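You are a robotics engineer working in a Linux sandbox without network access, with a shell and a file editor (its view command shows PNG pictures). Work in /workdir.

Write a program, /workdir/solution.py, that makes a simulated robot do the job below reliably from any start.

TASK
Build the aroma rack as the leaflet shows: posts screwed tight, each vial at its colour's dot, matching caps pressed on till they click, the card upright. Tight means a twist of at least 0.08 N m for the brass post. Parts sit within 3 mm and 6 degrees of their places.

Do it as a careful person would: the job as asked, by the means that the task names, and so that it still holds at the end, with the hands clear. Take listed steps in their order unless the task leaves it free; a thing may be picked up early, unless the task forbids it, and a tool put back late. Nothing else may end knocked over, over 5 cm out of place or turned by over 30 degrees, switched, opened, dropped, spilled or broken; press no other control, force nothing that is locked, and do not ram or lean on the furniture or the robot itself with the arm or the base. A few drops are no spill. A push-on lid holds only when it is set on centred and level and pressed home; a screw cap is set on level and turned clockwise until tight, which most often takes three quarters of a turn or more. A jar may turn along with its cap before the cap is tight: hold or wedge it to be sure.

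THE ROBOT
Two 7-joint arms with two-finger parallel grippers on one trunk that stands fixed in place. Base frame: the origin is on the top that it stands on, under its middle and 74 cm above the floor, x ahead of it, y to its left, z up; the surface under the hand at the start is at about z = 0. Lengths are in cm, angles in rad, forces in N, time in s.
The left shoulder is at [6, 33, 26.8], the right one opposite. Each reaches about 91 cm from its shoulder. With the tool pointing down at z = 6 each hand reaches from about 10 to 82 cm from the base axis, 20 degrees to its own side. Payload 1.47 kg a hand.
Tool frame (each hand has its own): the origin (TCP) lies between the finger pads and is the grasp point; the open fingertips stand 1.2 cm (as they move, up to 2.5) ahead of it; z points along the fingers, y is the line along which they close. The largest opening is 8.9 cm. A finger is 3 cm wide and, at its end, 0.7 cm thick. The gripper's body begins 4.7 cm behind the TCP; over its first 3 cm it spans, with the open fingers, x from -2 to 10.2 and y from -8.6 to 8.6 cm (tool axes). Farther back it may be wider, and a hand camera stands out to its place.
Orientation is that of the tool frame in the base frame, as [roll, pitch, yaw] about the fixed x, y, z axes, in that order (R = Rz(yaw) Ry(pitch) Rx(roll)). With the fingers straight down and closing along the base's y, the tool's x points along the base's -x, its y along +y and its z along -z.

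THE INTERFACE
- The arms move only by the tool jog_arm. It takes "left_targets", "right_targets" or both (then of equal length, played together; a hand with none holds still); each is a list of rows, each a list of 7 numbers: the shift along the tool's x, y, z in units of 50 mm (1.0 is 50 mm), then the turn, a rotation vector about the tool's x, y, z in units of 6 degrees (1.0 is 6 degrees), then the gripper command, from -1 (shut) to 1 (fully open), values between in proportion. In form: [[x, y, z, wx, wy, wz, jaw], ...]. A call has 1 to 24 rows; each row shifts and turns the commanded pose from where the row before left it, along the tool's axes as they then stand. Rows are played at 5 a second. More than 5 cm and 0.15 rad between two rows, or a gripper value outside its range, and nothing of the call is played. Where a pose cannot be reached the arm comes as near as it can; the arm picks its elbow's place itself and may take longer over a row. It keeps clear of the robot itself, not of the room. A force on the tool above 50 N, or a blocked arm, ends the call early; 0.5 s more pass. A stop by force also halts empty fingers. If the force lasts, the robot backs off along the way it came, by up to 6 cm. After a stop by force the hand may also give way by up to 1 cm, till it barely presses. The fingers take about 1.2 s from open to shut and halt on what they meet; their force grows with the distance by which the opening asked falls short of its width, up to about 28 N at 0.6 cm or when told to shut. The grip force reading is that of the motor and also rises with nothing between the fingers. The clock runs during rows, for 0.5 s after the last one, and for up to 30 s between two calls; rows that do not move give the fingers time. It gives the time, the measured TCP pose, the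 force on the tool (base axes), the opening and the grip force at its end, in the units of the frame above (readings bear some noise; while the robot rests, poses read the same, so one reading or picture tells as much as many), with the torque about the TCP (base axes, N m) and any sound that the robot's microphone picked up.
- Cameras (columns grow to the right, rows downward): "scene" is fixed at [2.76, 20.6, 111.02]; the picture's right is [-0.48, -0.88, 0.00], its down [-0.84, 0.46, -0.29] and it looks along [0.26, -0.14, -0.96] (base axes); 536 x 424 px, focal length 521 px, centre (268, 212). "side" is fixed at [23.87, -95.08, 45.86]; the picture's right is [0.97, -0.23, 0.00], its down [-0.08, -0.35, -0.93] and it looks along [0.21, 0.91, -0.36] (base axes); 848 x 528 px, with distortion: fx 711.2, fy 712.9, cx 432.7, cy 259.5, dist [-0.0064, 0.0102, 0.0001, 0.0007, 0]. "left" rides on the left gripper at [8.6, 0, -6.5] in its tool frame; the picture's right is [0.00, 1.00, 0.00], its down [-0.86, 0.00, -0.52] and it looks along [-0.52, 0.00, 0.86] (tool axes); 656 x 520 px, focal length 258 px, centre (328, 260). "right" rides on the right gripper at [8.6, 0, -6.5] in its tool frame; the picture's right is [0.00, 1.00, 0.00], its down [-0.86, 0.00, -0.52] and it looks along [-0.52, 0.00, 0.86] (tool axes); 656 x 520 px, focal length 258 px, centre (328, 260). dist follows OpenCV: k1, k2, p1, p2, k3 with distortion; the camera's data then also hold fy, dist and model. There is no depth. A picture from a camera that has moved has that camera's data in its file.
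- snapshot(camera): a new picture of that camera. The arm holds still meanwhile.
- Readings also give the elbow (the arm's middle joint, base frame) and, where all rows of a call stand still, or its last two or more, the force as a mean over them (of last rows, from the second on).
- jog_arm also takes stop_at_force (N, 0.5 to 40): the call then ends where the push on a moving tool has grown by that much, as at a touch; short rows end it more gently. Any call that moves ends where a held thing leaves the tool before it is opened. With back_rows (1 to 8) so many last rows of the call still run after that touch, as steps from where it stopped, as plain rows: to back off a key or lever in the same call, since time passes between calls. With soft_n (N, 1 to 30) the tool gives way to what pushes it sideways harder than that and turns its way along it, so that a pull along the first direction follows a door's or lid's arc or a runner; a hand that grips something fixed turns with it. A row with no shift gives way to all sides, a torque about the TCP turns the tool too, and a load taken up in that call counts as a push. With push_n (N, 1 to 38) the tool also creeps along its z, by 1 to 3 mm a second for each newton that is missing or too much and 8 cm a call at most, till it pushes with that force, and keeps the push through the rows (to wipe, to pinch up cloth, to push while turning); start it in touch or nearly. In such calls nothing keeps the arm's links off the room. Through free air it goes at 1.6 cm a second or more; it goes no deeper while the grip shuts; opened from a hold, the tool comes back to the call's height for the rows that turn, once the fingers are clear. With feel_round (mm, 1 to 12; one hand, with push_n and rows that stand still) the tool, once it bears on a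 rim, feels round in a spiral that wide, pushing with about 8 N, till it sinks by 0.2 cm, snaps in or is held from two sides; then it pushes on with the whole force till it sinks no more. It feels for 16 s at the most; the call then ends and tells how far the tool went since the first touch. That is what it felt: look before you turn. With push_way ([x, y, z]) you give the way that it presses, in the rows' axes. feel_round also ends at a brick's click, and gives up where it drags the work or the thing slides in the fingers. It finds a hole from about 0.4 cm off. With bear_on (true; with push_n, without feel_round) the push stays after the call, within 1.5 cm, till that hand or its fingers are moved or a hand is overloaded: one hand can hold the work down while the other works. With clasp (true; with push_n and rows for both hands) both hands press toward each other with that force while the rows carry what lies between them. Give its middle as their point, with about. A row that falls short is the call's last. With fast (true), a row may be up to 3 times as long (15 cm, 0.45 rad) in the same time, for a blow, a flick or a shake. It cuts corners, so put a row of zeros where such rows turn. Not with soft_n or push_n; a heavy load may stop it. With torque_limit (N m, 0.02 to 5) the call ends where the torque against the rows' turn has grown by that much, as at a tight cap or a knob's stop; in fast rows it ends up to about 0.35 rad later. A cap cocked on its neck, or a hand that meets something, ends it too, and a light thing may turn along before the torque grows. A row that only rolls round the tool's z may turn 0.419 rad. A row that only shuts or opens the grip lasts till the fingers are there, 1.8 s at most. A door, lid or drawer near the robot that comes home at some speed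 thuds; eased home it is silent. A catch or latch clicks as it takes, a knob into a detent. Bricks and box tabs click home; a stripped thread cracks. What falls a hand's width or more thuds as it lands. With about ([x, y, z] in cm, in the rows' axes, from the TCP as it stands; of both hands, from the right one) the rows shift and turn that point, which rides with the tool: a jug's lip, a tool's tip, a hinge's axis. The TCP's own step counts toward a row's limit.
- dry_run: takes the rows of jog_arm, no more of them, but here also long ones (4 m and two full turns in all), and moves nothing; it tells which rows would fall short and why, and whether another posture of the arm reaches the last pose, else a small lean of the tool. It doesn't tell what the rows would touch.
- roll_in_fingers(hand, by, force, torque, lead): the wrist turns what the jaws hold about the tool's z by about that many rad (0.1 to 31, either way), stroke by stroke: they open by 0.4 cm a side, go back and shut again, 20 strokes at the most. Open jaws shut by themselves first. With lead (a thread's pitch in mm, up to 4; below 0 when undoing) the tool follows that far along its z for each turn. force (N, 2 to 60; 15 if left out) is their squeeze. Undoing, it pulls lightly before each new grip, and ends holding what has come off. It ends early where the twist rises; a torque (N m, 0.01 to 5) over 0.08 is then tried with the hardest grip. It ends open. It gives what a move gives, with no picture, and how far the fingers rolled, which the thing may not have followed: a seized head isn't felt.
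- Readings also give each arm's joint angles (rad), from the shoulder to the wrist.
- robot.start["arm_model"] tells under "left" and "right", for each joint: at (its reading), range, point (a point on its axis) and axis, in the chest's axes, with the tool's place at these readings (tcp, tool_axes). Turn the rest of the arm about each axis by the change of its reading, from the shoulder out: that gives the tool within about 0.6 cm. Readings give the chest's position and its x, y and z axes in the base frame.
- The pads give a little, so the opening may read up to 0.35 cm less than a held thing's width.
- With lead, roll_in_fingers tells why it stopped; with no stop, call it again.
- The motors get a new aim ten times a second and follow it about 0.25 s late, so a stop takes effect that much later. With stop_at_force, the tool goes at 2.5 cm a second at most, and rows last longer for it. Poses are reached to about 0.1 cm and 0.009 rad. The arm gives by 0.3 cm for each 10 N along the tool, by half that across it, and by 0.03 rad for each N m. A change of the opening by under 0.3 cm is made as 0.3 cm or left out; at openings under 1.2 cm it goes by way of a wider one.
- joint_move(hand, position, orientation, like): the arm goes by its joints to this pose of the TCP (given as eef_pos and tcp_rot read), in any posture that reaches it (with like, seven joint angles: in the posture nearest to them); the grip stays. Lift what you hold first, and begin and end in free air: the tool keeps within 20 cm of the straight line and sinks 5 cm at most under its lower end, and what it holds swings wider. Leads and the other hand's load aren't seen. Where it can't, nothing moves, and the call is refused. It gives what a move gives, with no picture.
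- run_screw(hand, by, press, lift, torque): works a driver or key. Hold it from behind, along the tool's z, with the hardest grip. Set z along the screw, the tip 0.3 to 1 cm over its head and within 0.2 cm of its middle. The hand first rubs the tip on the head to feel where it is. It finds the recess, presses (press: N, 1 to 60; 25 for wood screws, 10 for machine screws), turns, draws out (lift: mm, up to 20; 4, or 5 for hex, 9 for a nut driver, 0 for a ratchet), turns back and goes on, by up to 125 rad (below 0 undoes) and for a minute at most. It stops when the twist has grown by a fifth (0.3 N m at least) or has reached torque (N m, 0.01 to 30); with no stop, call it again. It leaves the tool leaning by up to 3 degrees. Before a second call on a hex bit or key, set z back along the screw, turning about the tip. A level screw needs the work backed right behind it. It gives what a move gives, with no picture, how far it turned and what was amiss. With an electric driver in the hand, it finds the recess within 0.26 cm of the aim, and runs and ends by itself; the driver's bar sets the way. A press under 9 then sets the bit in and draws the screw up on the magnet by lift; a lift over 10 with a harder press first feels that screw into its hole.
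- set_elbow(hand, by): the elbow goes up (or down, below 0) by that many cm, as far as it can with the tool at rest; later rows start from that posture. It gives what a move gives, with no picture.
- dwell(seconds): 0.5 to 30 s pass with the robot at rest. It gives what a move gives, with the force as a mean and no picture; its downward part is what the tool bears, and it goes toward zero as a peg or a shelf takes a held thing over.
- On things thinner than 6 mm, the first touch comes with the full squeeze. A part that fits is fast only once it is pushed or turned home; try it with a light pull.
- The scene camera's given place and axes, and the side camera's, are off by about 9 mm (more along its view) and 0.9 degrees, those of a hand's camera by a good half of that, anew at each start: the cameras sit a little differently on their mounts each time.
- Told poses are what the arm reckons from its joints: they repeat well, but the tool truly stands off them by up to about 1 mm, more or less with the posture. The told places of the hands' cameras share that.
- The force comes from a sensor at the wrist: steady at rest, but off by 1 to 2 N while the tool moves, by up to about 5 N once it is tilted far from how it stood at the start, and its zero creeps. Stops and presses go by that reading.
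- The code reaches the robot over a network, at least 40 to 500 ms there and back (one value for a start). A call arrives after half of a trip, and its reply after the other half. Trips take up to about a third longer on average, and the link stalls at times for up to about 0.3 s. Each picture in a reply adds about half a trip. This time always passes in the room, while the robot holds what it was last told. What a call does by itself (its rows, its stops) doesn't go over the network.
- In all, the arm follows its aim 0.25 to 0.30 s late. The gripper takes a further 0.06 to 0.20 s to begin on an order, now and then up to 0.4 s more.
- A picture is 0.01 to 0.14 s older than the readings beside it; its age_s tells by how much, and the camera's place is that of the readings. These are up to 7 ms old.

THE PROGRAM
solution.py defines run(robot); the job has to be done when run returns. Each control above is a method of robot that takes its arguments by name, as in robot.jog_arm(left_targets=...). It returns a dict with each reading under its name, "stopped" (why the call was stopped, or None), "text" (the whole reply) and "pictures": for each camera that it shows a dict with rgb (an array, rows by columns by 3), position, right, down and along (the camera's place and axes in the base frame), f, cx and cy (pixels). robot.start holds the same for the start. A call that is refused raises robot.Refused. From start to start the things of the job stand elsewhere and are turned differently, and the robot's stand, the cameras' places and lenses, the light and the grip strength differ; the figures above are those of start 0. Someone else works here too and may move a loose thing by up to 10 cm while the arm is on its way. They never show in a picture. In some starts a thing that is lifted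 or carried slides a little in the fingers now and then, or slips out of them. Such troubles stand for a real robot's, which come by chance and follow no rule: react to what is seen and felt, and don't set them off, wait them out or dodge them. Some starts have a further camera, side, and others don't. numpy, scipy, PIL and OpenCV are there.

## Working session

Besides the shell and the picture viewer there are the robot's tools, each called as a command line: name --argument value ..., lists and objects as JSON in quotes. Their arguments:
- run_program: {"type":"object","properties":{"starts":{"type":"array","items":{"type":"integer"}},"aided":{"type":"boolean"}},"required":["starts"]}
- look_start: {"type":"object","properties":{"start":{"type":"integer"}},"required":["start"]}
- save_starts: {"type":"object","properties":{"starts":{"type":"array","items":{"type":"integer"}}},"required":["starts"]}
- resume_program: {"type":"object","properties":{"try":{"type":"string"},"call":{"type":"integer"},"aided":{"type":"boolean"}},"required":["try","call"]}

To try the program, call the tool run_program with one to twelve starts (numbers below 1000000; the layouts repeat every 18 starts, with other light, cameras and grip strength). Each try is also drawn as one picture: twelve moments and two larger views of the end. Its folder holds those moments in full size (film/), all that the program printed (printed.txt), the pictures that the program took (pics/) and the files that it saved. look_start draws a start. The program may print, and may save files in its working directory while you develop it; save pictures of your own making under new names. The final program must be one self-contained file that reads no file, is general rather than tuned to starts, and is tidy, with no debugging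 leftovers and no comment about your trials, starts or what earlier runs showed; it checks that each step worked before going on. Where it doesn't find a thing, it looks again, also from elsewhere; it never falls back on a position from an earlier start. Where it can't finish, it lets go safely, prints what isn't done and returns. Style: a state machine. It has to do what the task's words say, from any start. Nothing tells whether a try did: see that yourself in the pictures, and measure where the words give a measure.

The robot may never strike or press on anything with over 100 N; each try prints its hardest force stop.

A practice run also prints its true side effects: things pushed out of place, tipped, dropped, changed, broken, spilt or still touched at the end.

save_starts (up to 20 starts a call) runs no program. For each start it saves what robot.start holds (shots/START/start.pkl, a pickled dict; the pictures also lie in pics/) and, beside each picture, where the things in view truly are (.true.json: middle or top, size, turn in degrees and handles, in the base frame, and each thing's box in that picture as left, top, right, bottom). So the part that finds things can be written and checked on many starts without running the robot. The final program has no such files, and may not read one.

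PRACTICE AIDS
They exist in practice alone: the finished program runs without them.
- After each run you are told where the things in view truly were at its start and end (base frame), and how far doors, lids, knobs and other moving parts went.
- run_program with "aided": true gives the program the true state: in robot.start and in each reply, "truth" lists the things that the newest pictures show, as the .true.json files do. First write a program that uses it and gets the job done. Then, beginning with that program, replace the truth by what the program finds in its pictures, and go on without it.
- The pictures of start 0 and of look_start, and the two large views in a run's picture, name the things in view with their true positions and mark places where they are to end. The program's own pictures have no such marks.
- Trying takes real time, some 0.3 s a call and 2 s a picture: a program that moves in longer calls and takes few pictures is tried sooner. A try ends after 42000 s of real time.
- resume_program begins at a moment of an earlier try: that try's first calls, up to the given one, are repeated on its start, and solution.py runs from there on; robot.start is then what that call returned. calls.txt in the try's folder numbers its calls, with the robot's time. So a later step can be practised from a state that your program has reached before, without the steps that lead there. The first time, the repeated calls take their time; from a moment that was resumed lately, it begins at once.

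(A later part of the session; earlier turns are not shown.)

```bash
cd /workdir; cat src/h_eyes.py src/j_hands.py
```

```text
# ---------------------------------------------------------------------------------------------
# Looking
# ---------------------------------------------------------------------------------------------

CAMERA, SIGHT = np.array([8.6, 0, -6.5]), unit([-0.27, 0, 0.96])
# Where the right hand looks over its half of the table (x, y, yaw in degrees); the left mirrors it.
SURVEY = ((32, -36, 0), (28, -46, 90), (26, -18, -90), (24, -8, 0), (42, -12, 0), (30, -10, 100))
# Places on the right that the survey shows badly or not at all; those on the left mirror them.
NOOKS = ((2, -20), (4, -46), (-6, -32), (14, -52), (12, -24), (12, 0), (34, -52), (54, -20), (54, 0))
# From which sides each camera looks at the base to be calibrated (yaw, pitch, roll in degrees).
CALIBRATION = ((-100, 22, 0), (-100, -22, 0), (0, 0, 25), (0, 0, -25), (100, 22, 0), (100, -22, 0))
SURE = 0.4


def camera_pose(picture):
    axes = np.array([picture["right"], picture["down"], picture["along"]], float).T
    return pose(picture["position"], Rotation.from_matrix(axes).as_matrix())


def aimed_at(point, rotation, distance):
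    return pose(point - rotation @ (CAMERA + distance * SIGHT), rotation)


class Eyes:
    """Takes pictures with the hand cameras and keeps the world's poses true to them."""

    def __init__(self, body):
        self.body, self.planner, self.world = body, body.planner, body.planner.world
        self.mounts = {hand: np.eye(4) for hand in HANDS}
        self.tool_from_camera = {hand: inverse(camera_pose(body.reading["pictures"][hand])) @ body.tool(hand)
                                 for hand in HANDS}

    def snap(self, hand):
        picture = self.body.robot.snapshot(camera=hand)["pictures"][hand]
        told = camera_pose(picture)
        return View(picture, told, hand, told @ self.tool_from_camera[hand], self.body.opening(hand), self.mounts)

    def visit(self, hands, tools, costs):
        """Takes a picture from the cheapest of the tool poses that a hand gets to; gives [view] or []."""
        body, tools, options = self.body, np.array(tools), []
        free = np.flatnonzero(np.min(self.planner.hand_gaps(tools, OPEN), 0) > 1.9)
        free = free[np.argsort(np.asarray(costs)[free], kind="stable")[:40]]
        for hand in hands if len(free) else ():
            postures, strain = self.planner.postures(hand, tools[free, None], OPEN)
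            effort = 0.1 * np.abs(postures - body.posture(hand)).max(1) + 0.4 * body.is_parked(hand)
            options += [(cost, hand, tools[index], posture) for cost, index, posture
                        in zip(strain + effort + np.asarray(costs)[free], free, postures) if cost < np.inf]
        for _, hand, tool, posture in sorted(options, key=lambda option: option[0])[:2]:
            try:
                body.reach(hand, tool, posture, OPEN)
            except NoWay as trouble:
                note("visit", trouble)
                continue
            return [self.snap(hand)]
        note("no view", hands, tools[0, :3, 3])
        return []

    def survey(self, hand, lean=-15):
        side, views = 1 if hand == "right" else -1, []
        for x, y, yaw in SURVEY:
            tools = [pose((x, (y + inward) * side, 24), tool_down(yaw * side * DEG, lean * DEG))
                     for inward in (0, 4, 8, 12)]
            views += self.visit([hand], tools, 0.1 * np.arange(4))
        return views

    def calibrate(self, views):
        """Finds how the cameras sit on the hands by looking at the base from many sides."""
        world, close = self.world, []
        target = apply(world.base.pose, (ROW_X, 0, BASE[2]))
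        for hand in sorted(HANDS, key=self.body.is_parked):
            bearing = heading(target - self.planner.arms[hand].foot)
            for yaw, pitch, roll in CALIBRATION:
                tools = [aimed_at(target, tool_down(bearing + (yaw + swing) * DEG, pitch * share * DEG,
                                                    roll * share * DEG), distance)
                         for distance, share, swing in itertools.product((18, 22), (1, 0.6), (0, 20, -20))]
                close += self.visit([hand], tools, 0.1 * np.arange(len(tools)))
        frame = fit(OUTLINES["base"], world.base.pose, views + close, doubt_of(1, 0.6, 0.06, 0.05), WIDE,
                    calibrate=MOUNT_DOUBT)
        score = merit(world.base, frame, close or views, [])
        note("calibrated", score, len(close), *[np.r_[m[:3, 3], turn_vector(m[:3, :3]) / DEG] for m in self.mounts.values()],
             part=world.base, frame=frame)
        if score < 0.6:
            self.mounts.update({hand: np.eye(4) for hand in HANDS})
            raise Trouble("the cameras could not be calibrated")
        world.set_base(frame)

    def look_at(self, point, earlier=(), without=(), axis=None, distances=(15, 19, 24)):
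        """A close, unhindered view of the point, from another side than the earlier views and across the axis."""
        tools = np.array([aimed_at(point, tool_down(yaw * DEG, pitch * DEG), distance) for distance in distances
                          for yaw in range(0, 360, 30) for pitch in (-30, -15, 0, 15)])
        eyes = (tools @ (*CAMERA, 1))[:, :3]
        sights = unit(eyes - point)
        costs = 0.04 * np.linalg.norm(eyes - point, axis=1) + 2 * np.maximum(0, 0.85 - sights[:, 2])
        for view in earlier:
            costs += 3 * np.maximum(0, 0.7 - np.linalg.norm(sights - unit(view.frame[:3, 3] - point), axis=1))
        if axis is not None:
            costs += 2 * np.abs(sights @ axis)
        around = point + np.vstack([np.zeros(3), 1.5 * np.eye(3)[:2], -1.5 * np.eye(3)[:2]])
        solids = [solid for solid in self.world.things(without) + self.world.frame + self.world.room()
                  if solid.distance(point) < 25]
        costs += [0.6 * np.any([solid.hides(around, eye) for solid in solids] or [[False]], 0).sum() for eye in eyes]
        return self.visit(HANDS, tools, costs)

    def study(self, part):
        """Looks closely at a part from two sides and fits it afresh; tells whether it is there."""
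        views, fallen, axis = [], is_fallen(part), part.pose[:3, 2]
        if part.kind == "cap":
            axis = unit(np.cross(EZ, axis))
        for _ in range(2):
            views += self.look_at(middle_of(part), views, [part], axis if fallen else None)
        if fallen and views:
            part.pose = best_fallen(part, [part.pose], views, self.world, self.world.things([part]))
        self.review(views, [part])
        return bool(views) and (self.confirm(part, views) or self.detect([part], views, middle_of(part)))

    def appearance(self, part):
        """The part's outline and what may hide it; base and rail count as one once they are joined."""
        world = self.world
        if part is world.base and world.rail.seat is not None:
            return OUTLINES["rack"], world.things([world.base, world.rail])
        return OUTLINES[part.kind], world.things([part])

    def refit(self, part, views):
        """Fits a resting part again from where it was: how well that holds, and its pose."""
        (outline, hiders), frame = self.appearance(part), part.pose
        if part.kind not in PAINTED:
            loose = tilt(frame) > 0.7 * DEG
            doubt = doubt_of(0.3, 0.05 if loose else 0.005, 0.01 if loose else 0.0005, 0.03)
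            frame = fit(outline, frame, views, doubt, hiders=hiders)
        elif is_fallen(part):
            frame = fit_lying(outline, frame, middle_of(part), views, NEAR, hiders, 0.02, 0.01)
        else:
            frame = fit(outline, frame, views, doubt_of(0.4, 0.005, 0.003, 1e-3), hiders=hiders)
        return merit(part, frame, views, hiders, outline), frame

    def confirm(self, part, views, least=SURE):
        """Moves a resting part to where the views show it; tells whether it is about where it was."""
        score, frame = self.refit(part, views)
        note("confirm", part.name, score, frame[:3, 3] - part.pose[:3, 3], part=part, frame=frame)
        if score > least:
            self.world.place(part, frame)
        return score > least

    def in_view(self, part, views):
        """How much of the part's outline the views should show."""
        outline, hiders = self.appearance(part)
        return max([len(outline.seen(part.pose, view, hiders)[0]) / len(outline.points) for view in views
                    if length(view.frame[:3, 3] - middle_of(part)) < 28 + 0.5 * SHAPES[part.kind][0].half[0]], default=0)

    def review(self, views, without):
        """Brings the board and the loose parts up to date that the views show well; notes those that are gone."""
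        world = self.world
        if views:
            world.board = fit(OUTLINES["board"], world.board, views, doubt_of(0.03, 1e-3, 1e-4, 3e-4), CLOSE,
                              hiders=world.things())
        for part in world.parts:
            if part not in without and part.pose is not None and part.seat is None and self.in_view(part, views) > 0.45:
                score, frame = self.refit(part, views)
                if score > SURE:
                    world.place(part, frame)
                elif score < SURE / 2:
                    note("doubt", part.name, score, part=part, frame=part.pose)
                    part.doubted = True

    def detect(self, parts, views, around=None, fallen=True):
        """Searches the views for parts of one kind, all over or around a point; tells whether all were found."""
        world, kind = self.world, parts[0].kind
        top = TopView() if around is None else patch_around(around, 16 + SHAPES[kind][0].half[0])
        for part in parts:
            if part.pose is not None:
                part.last = middle_of(part)
            world.place(part, None)
        if kind not in PAINTED:
            finder = {"base": find_base, "rail": find_rail, "card": find_card}[kind]
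            world.place(parts[0], finder(views, world, top))
        else:
            frames = find_standing(parts, views, world, top)
            found = allot(parts, frames, views, world)
            for group in [parts] if kind == "post" else [[part] for part in parts]:
                if fallen and (kind == "post" or found.get(group[0], (0,))[0] < 0.55):
                    frames += find_fallen(group, views, world, top)
            for part, (score, frame) in (allot(parts, frames, views, world) if fallen else found).items():
                note("detect", part.name, score, frame[:3, 3], part=part, frame=frame) if score < 0.55 or len(parts) == 1 else None
                world.place(part, frame if score > SURE else None)
        return all(part.pose is not None for part in parts)

    def seek(self, part):
        """Looks for a part: where it was last, then all over the table, then in every nook."""
        last, views = part.last if part.pose is None else middle_of(part), []
        if last is not None:
            last = np.array([*last[:2], 1.5])
            for distances in ((26, 30), (26, 30), (20, 26, 32)):
                views += self.look_at(last, views, [part], distances=distances)
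                if len(views) > 1 and self.detect([part], views, last):
                    return
            for hand in sorted(HANDS, key=self.body.is_parked):
                views = self.survey(hand, -5)
                if views and self.detect([part], views):
                    return
        side = 1 if part.kind in ("cap", "card") else -1
        for x, y in [(x, y * mirror) for mirror in (side, -side) for x, y in NOOKS]:
            point = np.array([x, y, 1.0])
            views = self.look_at(point, distances=(22, 28, 34))
            views += self.look_at(point, views, distances=(22, 28, 34))
            if views and self.detect([part], views, point):
                return
        raise Hopeless(f"the {part.name} is nowhere to be seen")


# ---------------------------------------------------------------------------------------------
# Taking and setting down
# ---------------------------------------------------------------------------------------------

TOUCH = 5.0
# How far a held part may have moved: as the fingers shut, while they hold it, and once it has slid.
# The axes are those of the finger pads, with z downward.
SHUT_DOUBT = np.array([0.03, 0.03, 0.003, 0.003, 0.003, 0.003])
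HELD_DOUBT = np.array([0.003, 0.003, 0.05, 0.001, 0.003, 0.001])
SLID_DOUBT = np.array([0.02, 0.003, 0.15, 0.001, 0.02, 0.001])
SLIDES = [(slide, 0) for slide in (0.35, 0.8, 1.3, 1.9)]
SWINGS = [(0.2, swing * DEG) for swing in symmetric(2, 5, 9, 14, 20)]
# The offsets at which a part that has caught on a rim is lowered again, along and across the pads.
FEELERS = 0.1 * np.array([(0, 0), (1, 0), (-1, 0), (0, 1), (0, -1), (2, 0), (-2, 0), (0, 2), (0, -2)])
HOLDER_DEPTHS = {"post": RING_HEIGHT, "vial": CUP_HEIGHT, "card": CARD_STAND[2]}


class Hands:
    """Takes a part, carries it and sets it down, looking and feeling at each step."""

    def __init__(self, body, eyes):
        self.body, self.eyes, self.world = body, eyes, eyes.world
        self.grips = GripPlanner(body.planner)
        self.part = self.carry = self.hand = self.origin = self.width = self.score = None

    @property
    def is_holding(self):
        return self.hand is not None and self.body.load[self.hand] is not None

    def matched(self, frame, like):
        """The part's pose, turned about its own symmetry to be nearest to the other pose."""
        if self.part.kind in PAINTED:
            return pose(frame[:3, 3], align(like[:3, 2], frame[:3, 2]) @ like[:3, :3])
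        return min(frame @ symmetries(self.part.kind), key=lambda option: gap(option, like)[1])

    def tool_for(self, frame):
        return frame @ inverse(self.body.load[self.hand][1])

    def held_pose(self):
        return self.body.tool(self.hand) @ self.body.load[self.hand][1]

    def height_over(self, frame):
        return self.held_pose()[2, 3] - frame[2, 3]

    def approach(self, part, carry):
        """Brings the open fingers down around the part, having looked again where it is."""
        body, eyes, hand, grip, way = self.body, self.eyes, carry.hand, carry.grip, carry.pick
        self.part, self.carry, self.hand = part, carry, hand
        cramped = body.planner.arm_gap(hand, way.posture[None], OPEN)[0] < 0
        body.reach(hand, shifted(way.tool, way.rise * EZ), way.posture, grip.opening if cramped else OPEN)
        views = [eyes.snap(hand)]
        eyes.review(views, [part])
        if not eyes.confirm(part, views, SURE / 2 if part.kind in PAINTED else SURE):
            raise Lost(part, "is not at its place")
        tool = self.matched(part.pose, way.frame) @ grip.tool
        if self.grips.squeeze(part, tool[None], grip, 0.04)[0] == np.inf:
            raise Trouble(f"the {part.name} needs another grip")
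        body.jaw[hand] = grip.opening
        body.go(hand, shifted(tool, way.rise * EZ), speed=6, settle=5)
        body.retreat[hand] = body.aim[hand]
        if not body.move(hand, tool, stop_at_force=TOUCH):
            note("touched", body.tool(hand)[:3, 3] - tool[:3, 3], sound(body))
            if not body.reading["stopped"] or gap(body.tool(hand), tool)[0] > 0.25:
                raise Lost(part, "could not be reached")
            body.go(hand, shifted(body.aim[hand], 0.08 * EZ))
        close = [eyes.snap(hand)]
        if eyes.in_view(part, close) > 0.25:
            if eyes.refit(part, close)[0] < SURE / 3 or not eyes.confirm(part, views + close, SURE / 2):
                raise Lost(part, "has left its place")
        self.origin = self.matched(part.pose, way.frame)
        aside = (self.origin @ grip.tool - body.tool(hand))[:3, 3] * (1, 1, 0)
        if length(aside) > 0.05:
            body.go(hand, shifted(body.aim[hand], aside), stop_at_force=TOUCH)
        body.heard = []

    def lift(self):
        """Shuts the fingers on the part and raises it clear of the things around."""
        body, part, hand, grip = self.body, self.part, self.hand, self.carry.grip
        self.width = body.set_jaw(hand, 0.0)
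        note("grip", self.width, body.reading[hand + "_grip_force"], body.force(hand))
        if not -min(0.45, grip.width / 2) < self.width - grip.width < 0.25:
            raise Lost(part, "is not between the fingers")
        body.load[hand], self.score = (part, inverse(body.tool(hand)) @ self.origin), 0.0
        self.check_load(SHUT_DOUBT)
        body.go(hand, shifted(body.aim[hand], 2.5 * EZ), speed=4, settle=0)
        body.back_off(hand)
        self.check_load()

    def feel_load(self):
        if self.body.opening(self.hand) < self.width - min(0.4, self.width / 2):
            self.part.last, self.part.pose = middle_of(self.part, self.held_pose()), None
            self.body.load[self.hand] = None
            raise Lost(self.part, "has slipped out of the fingers")

    def check_load(self, doubt=HELD_DOUBT):
        """Makes sure that the part is still held, and finds how it sits in the fingers; gives the view."""
        self.feel_load()
        part, in_hand = self.body.load[self.hand]
        view, hiders = self.eyes.snap(self.hand), self.world.things([part])
        across = view.tool[:3, 1]
        along = unit(np.cross(EZ, across))
        pinch = pose(apply(view.tool, 1.5 * EZ), np.column_stack([along, across, np.cross(along, across)]))

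        def fitted(slide, swing, leeway):
            start = pinch @ pose(slide * EZ, turn(swing * EY)) @ inverse(pinch) @ view.tool @ in_hand
            frame = fit(OUTLINES[part.kind], start, [view], leeway, NEAR, pinch, hiders)
            return merit(part, frame, [view], hiders), frame

        score, frame = fitted(0, 0, doubt)
        if score < min(0.55, self.score - 0.1) and part.kind != "card":
            slides = SLIDES if part.kind in PAINTED else SLIDES + SWINGS
            best = max((fitted(*slide, SLID_DOUBT) for slide in slides), key=lambda option: option[0])
            score, frame = best if best[0] > score + 0.18 else (score, frame)
        found = inverse(view.tool) @ frame
        note("in hand", score, found[:3, 3] - in_hand[:3, 3],
             turn_vector(found[:3, :3] @ in_hand[:3, :3].T) / DEG, self.body.opening(self.hand), part=part, frame=frame)
        self.body.load[self.hand], part.pose, self.score = (part, found), frame, score
        return view

    def bring(self, way):
        """Carries the part to the top of the way down and gives a view from there."""
        body, hand = self.body, self.hand
        body.reach(hand, shifted(way.tool, way.rise * EZ), way.posture)
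        body.rest()
        body.retreat[hand] = body.aim[hand]
        return self.check_load()

    def lower(self, frame, entry, home):
        """Lowers the part from over a rim that is entry above the pose until it bears less than home above it."""
        body, hand = self.body, self.hand
        across = unit(body.tool(hand)[:3, 1] * (1, 1, 0))
        for x, y in FEELERS if entry else FEELERS[:1]:
            goal = shifted(self.tool_for(frame), x * np.cross(EZ, across) + y * across)
            if body.move(hand, shifted(goal, (entry + 0.5) * EZ), speed=3, stop_at_force=TOUCH):
                body.move(hand, shifted(goal, -0.6 * EZ), speed=1.5, stop_at_force=TOUCH)
            self.feel_load()
            note("lowered", (x, y), body.tool(hand)[:3, 3] - goal[:3, 3], body.force(hand), sound(body))
            if self.height_over(frame) > home:
                self.check_load()
            if self.height_over(frame) < home:
                return
            body.go(hand, shifted(body.aim[hand], max(0.3, entry + 0.6 - self.height_over(frame)) * EZ), speed=3)
        raise Trouble(f"the {self.part.name} does not go down to its place")

    def gauge(self, frame):
        """Feels how far down the part hangs by setting it on flat ground, where it has the given pose."""
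        body, hand = self.body, self.hand
        above = shifted(self.tool_for(frame), self.height_over(frame) * EZ)
        if body.move(hand, above, shifted(self.tool_for(frame), -1.0 * EZ), stop_at_force=TOUCH):
            self.feel_load()
            raise Trouble(f"the {self.part.name} does not touch down")
        note("gauged", self.height_over(frame), sound(body))
        body.load[hand] = self.part, inverse(body.tool(hand)) @ shifted(self.held_pose(), -self.height_over(frame) * EZ)

    def release(self, frame):
        self.body.set_jaw(self.hand, self.carry.grip.opening)
        self.body.load[self.hand] = None
        self.body.take_aim(self.hand)
        self.world.place(self.part, frame)

    def set_down(self, way, frame, entry=0.0):
        """Carries the held part to a free place, lowers it until it bears and lets go."""
        hand, part = self.hand, self.part
        self.eyes.review([self.bring(way)], [part])
        self.lower(frame, entry, 0.8)
        self.release(frame)
        self.body.back_off(hand)
        if not self.eyes.confirm(part, [self.eyes.snap(hand)], SURE / 2):
            raise Lost(part, "did not stay where it was set")

    def put_back(self):
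        """Sets the held part down where it was taken from."""
        self.feel_load()
        entry = 0.0 if is_lying(self.origin) else HOLDER_DEPTHS.get(self.part.kind, 0.0)
        self.set_down(self.carry.pick, self.origin, entry)

    def put_aside(self):
        """Lowers the held part where the hand is until it bears on something, and lets go."""
        body, hand = self.body, self.hand
        if body.retreat[hand] is None:
            body.retreat[hand] = body.aim[hand]
        body.move(hand, shifted(body.aim[hand], -self.held_pose()[2, 3] * EZ), stop_at_force=TOUCH)
        self.release(self.held_pose())
        self.part.doubted = True

    def push(self, part, stroke):
        """Slides the part along with the shut fingertips; it has to be looked at afresh afterward."""
        body, hand, way = self.body, stroke.hand, stroke.pick
        self.part, self.carry, self.hand = part, stroke, hand
        body.reach(hand, shifted(way.tool, way.rise * EZ), way.posture, 0.0)
        if not self.eyes.confirm(part, [self.eyes.snap(hand)], SURE / 2) or gap(part.pose, way.frame)[0] > 0.6:
            raise Lost(part, "is not at its place")
        body.retreat[hand] = body.aim[hand]
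        if not body.move(hand, way.tool, stop_at_force=TOUCH):
            raise Lost(part, "could not be reached")
        body.move(hand, stroke.place.tool, speed=2, stop_at_force=TOUCH)
        share = gap(body.tool(hand), way.tool)[0] / gap(stroke.place.tool, way.tool)[0]
        note("pushed", share, sound(body))
        part.pose, part.doubted = between(way.frame, stroke.place.frame, share), True
        body.go(hand, between(body.aim[hand], way.tool, 0.1), speed=4)
        body.back_off(hand)

    def withdraw(self):
        """Opens an empty hand that is down among the things and lifts it clear."""
        if self.hand is not None and self.body.retreat[self.hand] is not None:
            self.body.set_jaw(self.hand, self.carry.grip.opening)
            self.body.back_off(self.hand)
```

```bash
cd /workdir; cat src/k_fit.py src/z_job.py; cat dev/t47.py
```

```text
# ---------------------------------------------------------------------------------------------
# Fitting parts to the rack
# ---------------------------------------------------------------------------------------------

# How far above its seat a part first meets the rack, and how far above it may come to rest.
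ENTRY = {"post": STUD_HEIGHT, "rail": POST_LENGTH - POST_SHOULDER, "vial": POCKET_DEPTH + POST_SHOULDER + RAIL[2],
         "cap": 1.3, "card": HOLDER[2]}
HOME = {"post": 0.62, "rail": 0.25, "vial": 0.3, "cap": 0.45, "card": 0.3}
ON_POINT, UPRIGHT = 0.96, 1.4 * DEG
TIGHT, THREAD, PRESSES = 0.12, 1.0, (24, 33, 40)


class Fitter:
    """Lowers a held part into its seat on the rack and fastens it there."""

    def __init__(self, hands):
        self.hands, self.body, self.eyes, self.world = hands, hands.body, hands.eyes, hands.world

    def sight(self, seat, view):
        """Where the view shows the seat to be; a cap's seat goes with its vial, which has some play."""
        world, eyes, part = self.world, self.eyes, self.hands.part
        if eyes.in_view(world.base, [view]) > 0.12 and not eyes.confirm(world.base, [view], SURE / 2):
            raise Lost(world.base, "is not at its place")
        frame = world.base.pose @ seat
        if part.kind == "cap":
            score, vial = eyes.refit(world.vials[COLOURS.index(part.colour)], [view])
            aside = (apply(vial, STOPPER[1] * EZ) - frame[:3, 3]) * (1, 1, 0)
            note("vial top", score, aside, part=world.vials[COLOURS.index(part.colour)], frame=vial)
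            frame = shifted(frame, aside) if score > SURE and length(aside) < 0.35 else frame
        return self.hands.matched(frame, self.hands.carry.place.frame)

    def insert(self, seat):
        hands, kind = self.hands, self.hands.part.kind
        frame = self.sight(seat, hands.bring(hands.carry.place))
        over = ENTRY[kind] + (2.0 if kind == "cap" else 0.9)
        if kind == "card":
            hands.gauge(self.world.base.pose @ shifted(seat, -2.0 * EY))
            self.body.go(hands.hand, shifted(self.body.aim[hands.hand], over * EZ), speed=4)
        self.body.go(hands.hand, shifted(hands.tool_for(frame), over * EZ), stop_at_force=TOUCH)
        frame = self.sight(seat, hands.check_load())
        if kind == "post":
            hands.lower(frame, ENTRY[kind], ON_POINT)
            if self.coax(frame):
                return
            self.body.go(hands.hand, shifted(self.body.aim[hands.hand], 0.9 * EZ), speed=3, stop_at_force=TOUCH)
            frame = self.sight(seat, hands.check_load())
        hands.lower(frame, ENTRY[kind], HOME[kind])

    def coax(self, frame):
        """Works a post that has caught on the point of its stud down onto it; tells whether it went."""
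        body, hands, hand = self.body, self.hands, self.hands.hand
        wiggle = [body.row(hand, np.eye(4), flat_pose(0, 0, 0, sense * 0.08)) for sense in [1] * 5 + [-1] * 10 + [1] * 5]
        for rows, options in 2 * [(wiggle, dict(push_n=7, soft_n=2)), (body.still_rows(hand, 4), dict(push_n=9, feel_round=2))]:
            if hands.height_over(frame) < HOME["post"]:
                break
            body.call("jog_arm", **{hand + "_targets": rows}, **options)
            body.take_aim(hand)
            hands.feel_load()
            note("coax", list(options), hands.height_over(frame), body.force(hand), sound(body))
        return hands.height_over(frame) < HOME["post"]

    def screw(self, seat):
        """Turns the post down its stud; tells whether it came to bear the torque."""
        body, hand = self.body, self.hands.hand
        wrist, tight = body.posture(hand)[6], False
        self.world.place(self.hands.part, self.world.base.pose @ seat)
        body.load[hand] = None
        for _ in range(4):
            reply = body.call("roll_in_fingers", hand=hand, by=20.0, force=15, torque=TIGHT, lead=THREAD)
            note("roll", sound(body), self.body.tool(hand)[:3, 3] - body.aim[hand][:3, 3])
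            tight = "torque" in (reply["stopped"] or "")
            if tight:
                break
        body.take_aim(hand)
        self.hands.release(self.world.base.pose @ seat)
        back = (wrist - body.posture(hand)[6]) * body.planner.arms[hand].wrist_sense
        body.go(hand, *[body.aim[hand] @ flat_pose(0, 0, 0, back * step / 4) for step in (1, 2, 3, 4)])
        return tight

    def press(self, seat):
        """Lets go of the cap on its vial and presses it with the shut fingertips; tells whether it clicked."""
        body, hands, hand = self.body, self.hands, self.hands.hand
        cap = hands.held_pose() if hands.is_holding else hands.part.pose
        hands.release(cap)
        top = pose(apply(cap, (CAP_HEIGHT + reach_of_tips(0.0)) * EZ), body.aim[hand][:3, :3])
        body.go(hand, shifted(body.aim[hand], (CAP_HEIGHT + 0.6) * EZ), speed=4, settle=0)
        body.set_jaw(hand, 0.0)
        body.go(hand, shifted(top, 0.5 * EZ), speed=4)
        for force in PRESSES:
            if self.has_clicked():
                break
            body.move(hand, shifted(top, -1.8 * EZ), speed=1.0, stop_at_force=force)
            note("press", force, body.tool(hand)[:3, 3] - top[:3, 3], body.force(hand), sound(body))
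        return self.has_clicked()

    def has_clicked(self):
        return any(word in sound for sound in self.body.heard for word in ("snap", "click"))

    def steady(self, seat):
        """Lets go of the card in its slot and rights it between the barely open fingers while it leans."""
        body, hands, hand = self.body, self.hands, self.hands.hand
        frame = hands.matched(self.world.base.pose @ seat, hands.carry.place.frame)
        if not hands.is_holding:
            body.go(hand, frame @ hands.carry.grip.tool, speed=2, stop_at_force=TOUCH)
        hands.release(frame)
        for attempt in range(9):
            body.rest()
            lean = self.lean(seat, [self.eyes.snap(hand)])
            if abs(lean) < UPRIGHT:
                return
            if attempt:
                body.go(hand, shifted(body.aim[hand], math.copysign(0.06, lean) * frame[:3, 1]), speed=1)
            body.set_jaw(hand, CARD[1] + 0.06)
            note("guided", body.opening(hand))
            body.rest(1.0)
            body.set_jaw(hand, hands.carry.grip.opening)

    def lean(self, seat, views):
        """By what angle about its lower edge the card leans in the slot."""
        card, frame = self.world.card, self.world.base.pose @ seat
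        hiders, doubt = self.world.things([card]), np.array([0.15, 0.03, 0.02, 0.05, 0.003, 0.01])
        fits = [fit(OUTLINES["card"], frame @ pose(rotation=turn(EX * angle * DEG)), views, doubt, NEAR, frame, hiders)
                for angle in symmetric(0, 2.5, 5)]
        best = max(fits, key=lambda found: merit(card, found, views, hiders))
        note("lean", turn_vector(frame[:3, :3].T @ best[:3, :3])[0] / DEG, merit(card, best, views, hiders), part=card, frame=best)
        return turn_vector(frame[:3, :3].T @ best[:3, :3])[0]

    def measure(self, part, seat, views):
        """Fits a part that should be in its seat, free to stand higher: how well that holds, and its pose."""
        frame, hiders = self.world.base.pose @ seat, self.world.things([part])
        fits = [fit(OUTLINES[part.kind], shifted(frame, rise * EZ), views, doubt_of(0.03, 0.2, 0.004, 0.003), hiders=hiders)
                for rise in (0.0, 0.5, 1.0)]
        merits = [merit(part, found, views, hiders) - 0.08 * (found[2, 3] - frame[2, 3]) for found in fits]
        return max(merits), fits[int(np.argmax(merits))]


# ---------------------------------------------------------------------------------------------
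# The job as a state machine
# ---------------------------------------------------------------------------------------------

TRIES_PER_PART, RECOVERIES = 16, 30


class Job:
    """Each state is a method that gives the next one; a trouble in any of them leads to recover."""

    def __init__(self, robot):
        self.world = World()
        self.body = Body(robot, Planner(robot.start, self.world))
        self.eyes = Eyes(self.body)
        self.hands = Hands(self.body, self.eyes)
        self.fitter = Fitter(self.hands)
        self.part = self.seat = self.carry = self.trouble = self.failed = None
        self.tries, self.hemmed_in = Counter(), []

    def run(self):
        state = self.survey
        while state is not None:
            try:
                state = state()
            except Trouble as trouble:
                note("TROUBLE", state.__name__, trouble)
                self.trouble, self.failed = trouble, state
                state = self.stop if isinstance(trouble, Hopeless) else self.recover

    def survey(self):
        """Finds the board and the base, calibrates the cameras on the base, then finds all parts."""
        world, eyes = self.world, self.eyes
        world.board, views = None, eyes.survey("right")
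        world.board = guess = find_board(views) if views else None
        views += eyes.survey("left")
        world.board = find_board(views) if views else None
        if world.board is None:
            raise Trouble("the work board is not to be seen")
        if guess is None or gap(guess, world.board)[0] > 3:
            views += eyes.survey("left")
        world.place(world.base, find_base(views, world, TopView()))
        if world.base.pose is None:
            raise Trouble("the base is not to be seen")
        eyes.calibrate(views)
        world.board = fit(OUTLINES["board"], world.board, views, doubt_of(0.5, 1e-3, 1e-4, 0.01), WIDE)
        world.dots = dot_colours(world.base.pose, views)
        if world.dots is None:
            raise Trouble("the dots on the base cannot be read")
        for parts in ([world.rail], [world.card], world.vials, world.caps, world.posts):
            eyes.detect(parts, views, fallen=parts is world.posts)
        return self.choose

    def choose(self):
        """Goes on with the first part in the leaflet's order that is not in its place.

        A post across the board's edge would roll away at the least nudge, so it is made safe first.
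        """
        world = self.world
        todo = [part for part in world.parts if not part.done]
        unsure = [part for part in world.parts if part.seat is None and (part.pose is None or part.doubted)]
        if not todo and not unsure:
            return self.inspect
        perched = [part for part in todo if part not in unsure + self.hemmed_in and world.is_perched(part)]
        alike = perched or [part for part in todo if part.kind == todo[0].kind]
        self.part = unsure[0] if unsure else min(alike, key=self.hemmed_in.count)
        self.tries[self.part] += 1
        if self.tries[self.part] > TRIES_PER_PART:
            raise Hopeless(f"the {self.part.name} could not be fitted")
        return self.locate if unsure else self.plan

    def locate(self):
        part = self.part
        if part.pose is None or not self.eyes.study(part):
            self.eyes.seek(part)
        part.doubted = False
        return self.choose

    def plan(self):
        part, grips = self.part, self.hands.grips
        if is_fallen(part) and not self.eyes.study(part):
            return self.choose
        if part is self.world.base:
            self.seat, self.carry = None, grips.base_carry()
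            if self.carry is None:
                part.done = True
                return self.choose
        elif self.world.seat_under(part) is not None:
            self.seat = self.world.seat_under(part)
            self.carry = grips.carry(part, [(0.0, part.pose)], SEAT_GRIPS[part.kind])
            if self.carry is None:
                raise Hopeless(f"the {part.name} cannot be reached in its seat")
            return self.revisit
        else:
            self.seat, self.carry = grips.next_carry(part, self.world.free_seats(part))
            if self.carry is None:
                self.hemmed_in.append(part)
                return self.push if self.hemmed_in.count(part) > 1 else self.choose
        note("PLAN", part.name, "seat" if self.seat is not None else self.carry.place.frame[:3, 2:].T, self.carry.hand,
             self.carry.cost, self.carry.grip.cost, self.carry.pick.cost, self.carry.pick.rise)
        return self.take

    def push(self):
        """Slides a part that the fingers cannot get around into the open."""
        self.carry = self.hands.grips.push(self.part)
        if self.carry is None:
            raise Hopeless(f"the {self.part.name} cannot be gripped")
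        note("PUSH", self.part.name, self.carry.hand, self.carry.cost, (self.carry.place.frame - self.part.pose)[:3, 3])
        self.hands.push(self.part, self.carry)
        return self.choose

    def take(self):
        self.hands.approach(self.part, self.carry)
        self.hands.lift()
        return self.set_down if self.seat is None else self.insert

    def revisit(self):
        """Goes back to a part that stands in its seat but is not yet as it should be."""
        note("REVISIT", self.part.name)
        self.hands.approach(self.part, self.carry)
        return self.fastening()

    def fastening(self):
        return {"post": self.screw, "cap": self.press, "card": self.steady}.get(self.part.kind, self.let_go)

    def set_down(self):
        self.hands.set_down(self.carry.place, self.carry.place.frame)
        self.part.done = self.part is self.world.base
        return self.choose

    def insert(self):
        self.fitter.insert(self.seat)
        return self.fastening()

    def screw(self):
        if not self.fitter.screw(self.seat):
            raise Lost(self.part, "does not get tight")
        return self.verify

    def press(self):
        if not self.fitter.press(self.seat):
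            raise Lost(self.part, "does not click")
        return self.verify

    def steady(self):
        self.fitter.steady(self.seat)
        return self.verify

    def let_go(self):
        self.hands.release(self.world.base.pose @ self.seat)
        return self.verify

    def verify(self):
        """Looks whether the part has stayed in its seat, now that the fingers are off it."""
        part, hand = self.part, self.hands.hand
        self.body.back_off(hand)
        views = [self.eyes.snap(hand)]
        seated = self.fitter.sight(self.seat, views[0])
        score, frame = self.fitter.measure(part, self.seat, views)
        note("verify", score, frame[:3, 3] - seated[:3, 3], part=part, frame=frame)
        if score < SURE / 2:
            raise Lost(part, "has not stayed in its seat")
        if part.kind == "card" and self.tries[part] < 5 and abs(self.fitter.lean(self.seat, views)) > 2 * UPRIGHT:
            raise Lost(part, "leans in its slot")
        part.seat, part.done = self.seat, True
        self.world.set_base(self.world.base.pose)
        return self.choose

    def recover(self):
        """Gets the hand out of the way, with a held part put back where it came from."""
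        if self.world.dots is None:
            self.tries["survey"] += 1
            return self.survey if self.tries["survey"] < 3 else self.stop
        if isinstance(self.trouble, Lost):
            self.trouble.part.doubted = True
        if self.failed in (self.take, self.revisit, self.push):
            self.hands.grips.shun(self.part, self.carry, self.carry.pick)
        elif self.failed in (self.set_down, self.insert) and self.hands.is_holding:
            self.hands.grips.shun(self.part, self.carry, self.carry.place)
        self.tries["recover"] += 1
        if self.tries["recover"] > RECOVERIES:
            return self.stop
        if self.hands.is_holding:
            return self.put_aside if self.failed == self.put_back else self.put_back
        self.hands.withdraw()
        return self.choose

    def put_back(self):
        self.hands.put_back()
        return self.choose

    def put_aside(self):
        self.hands.put_aside()
        self.hands.withdraw()
        return self.choose

    def inspect(self):
        """Looks the finished rack over from both sides."""
        world, views = self.world, []
        for x in (-10, 6):
            views += self.eyes.look_at(apply(world.base.pose, (x, 0, 9)), views, world.parts, distances=(19, 24))
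        if not views or not self.eyes.confirm(world.base, views, SURE / 2):
            raise Lost(world.base, "is not at its place")
        for part in [world.rail, *world.caps, world.card]:
            score, frame = self.fitter.measure(part, part.seat, views)
            note("inspect", part.name, self.eyes.in_view(part, views), score, frame[:3, 3] - part.pose[:3, 3], part=part, frame=frame)
            if score < SURE / 2 and self.eyes.in_view(part, views) > 0.45:
                part.seat, part.done = None, False
                raise Lost(part, "is no longer in its seat")
        return self.stop

    def stop(self):
        """Lets go of what is held, takes the hands clear and tells what is not done."""
        hands = self.hands
        steps = [lambda: hands.is_holding and hands.put_back(), lambda: hands.is_holding and hands.put_aside(),
                 hands.withdraw, lambda: self.body.park("left"), lambda: self.body.park("right")]
        for step in steps:
            try:
                step()
            except Trouble as trouble:
                print(f"While stopping: {trouble}.")
        missing = [part.name for part in self.world.parts if not part.done]
        print(f"Not done ({self.trouble}): {', '.join(missing)}." if missing else "The aroma rack is built.")


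def run(robot):
    Job(robot).run()
from ds import *
def comps(pl,hand,q,opening,other):
    arm=pl.arms[hand]; oa=pl.arms[OTHER[hand]]; w=pl.world; q=q[None]
    links=arm.spheres(q); g=hand_spheres(opening); g=np.vstack([g[g[:,3]>0.6],(0,0,1,1.8)])
    wrist,g=links[:,arm.link_of>=5],place_spheres(arm.tool(q),g); far=np.concatenate([wrist,g],1)
    moving=np.concatenate([links[:,(arm.link_of>1)&(arm.link_of<5)],far],1)
    opp=np.vstack([oa.spheres(other[None])[0],apply(oa.tool(other[None])[0],[(3,0,-5)]).ravel().tolist()+[10]])
    least=lambda a,b:(np.linalg.norm(a[:,:,None,:3]-b[:,None,:,:3],axis=-1)-a[:,:,None,3]-b[:,None,:,3]).min((1,2))
    sp=place_spheres(arm.tool(q),hand_spheres(opening))
    v=dict(room=clearance(w.room(),moving)-1.5,things=clearance(w.ground()+w.things(),links[:,arm.link_of>=3])-1.5,colw=clearance(pl.columns,wrist)-3.9,colg=clearance(pl.columns,g)-2.6,mast=clearance(MAST,moving)-1.5,own=least(far,links[:,arm.link_of<=2])-2.6,opp=least(moving,opp[None])-3.2,hand=clearance(w.ground()+w.things()+w.frame+w.room(),sp,3.)-1.0)
    return {k:round(float(x[0])-1.5,1) for k,x in v.items() if x[0]<1.9}
if __name__=='__main__':
    S=states(sys.argv[1])
    for n in map(int,sys.argv[2:]):
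        st=S[n]; w,pl=world_at(st); h=st['hand']; q=st['q'][h]; o=st['q'][OTHER[h]]
        print(n,h,q,pl.arms[h].tool(q[None])[0][:3,3],comps(pl,h,q,st['opening'],o))
        t0=time.time()
        for k in range(3):
            try: print(len(pl.route(h,q,PARKED,st['opening'],None,o)),end=' ')
            except NoWay: print('noway',end=' ')
        print(round(time.time()-t0,1))
```

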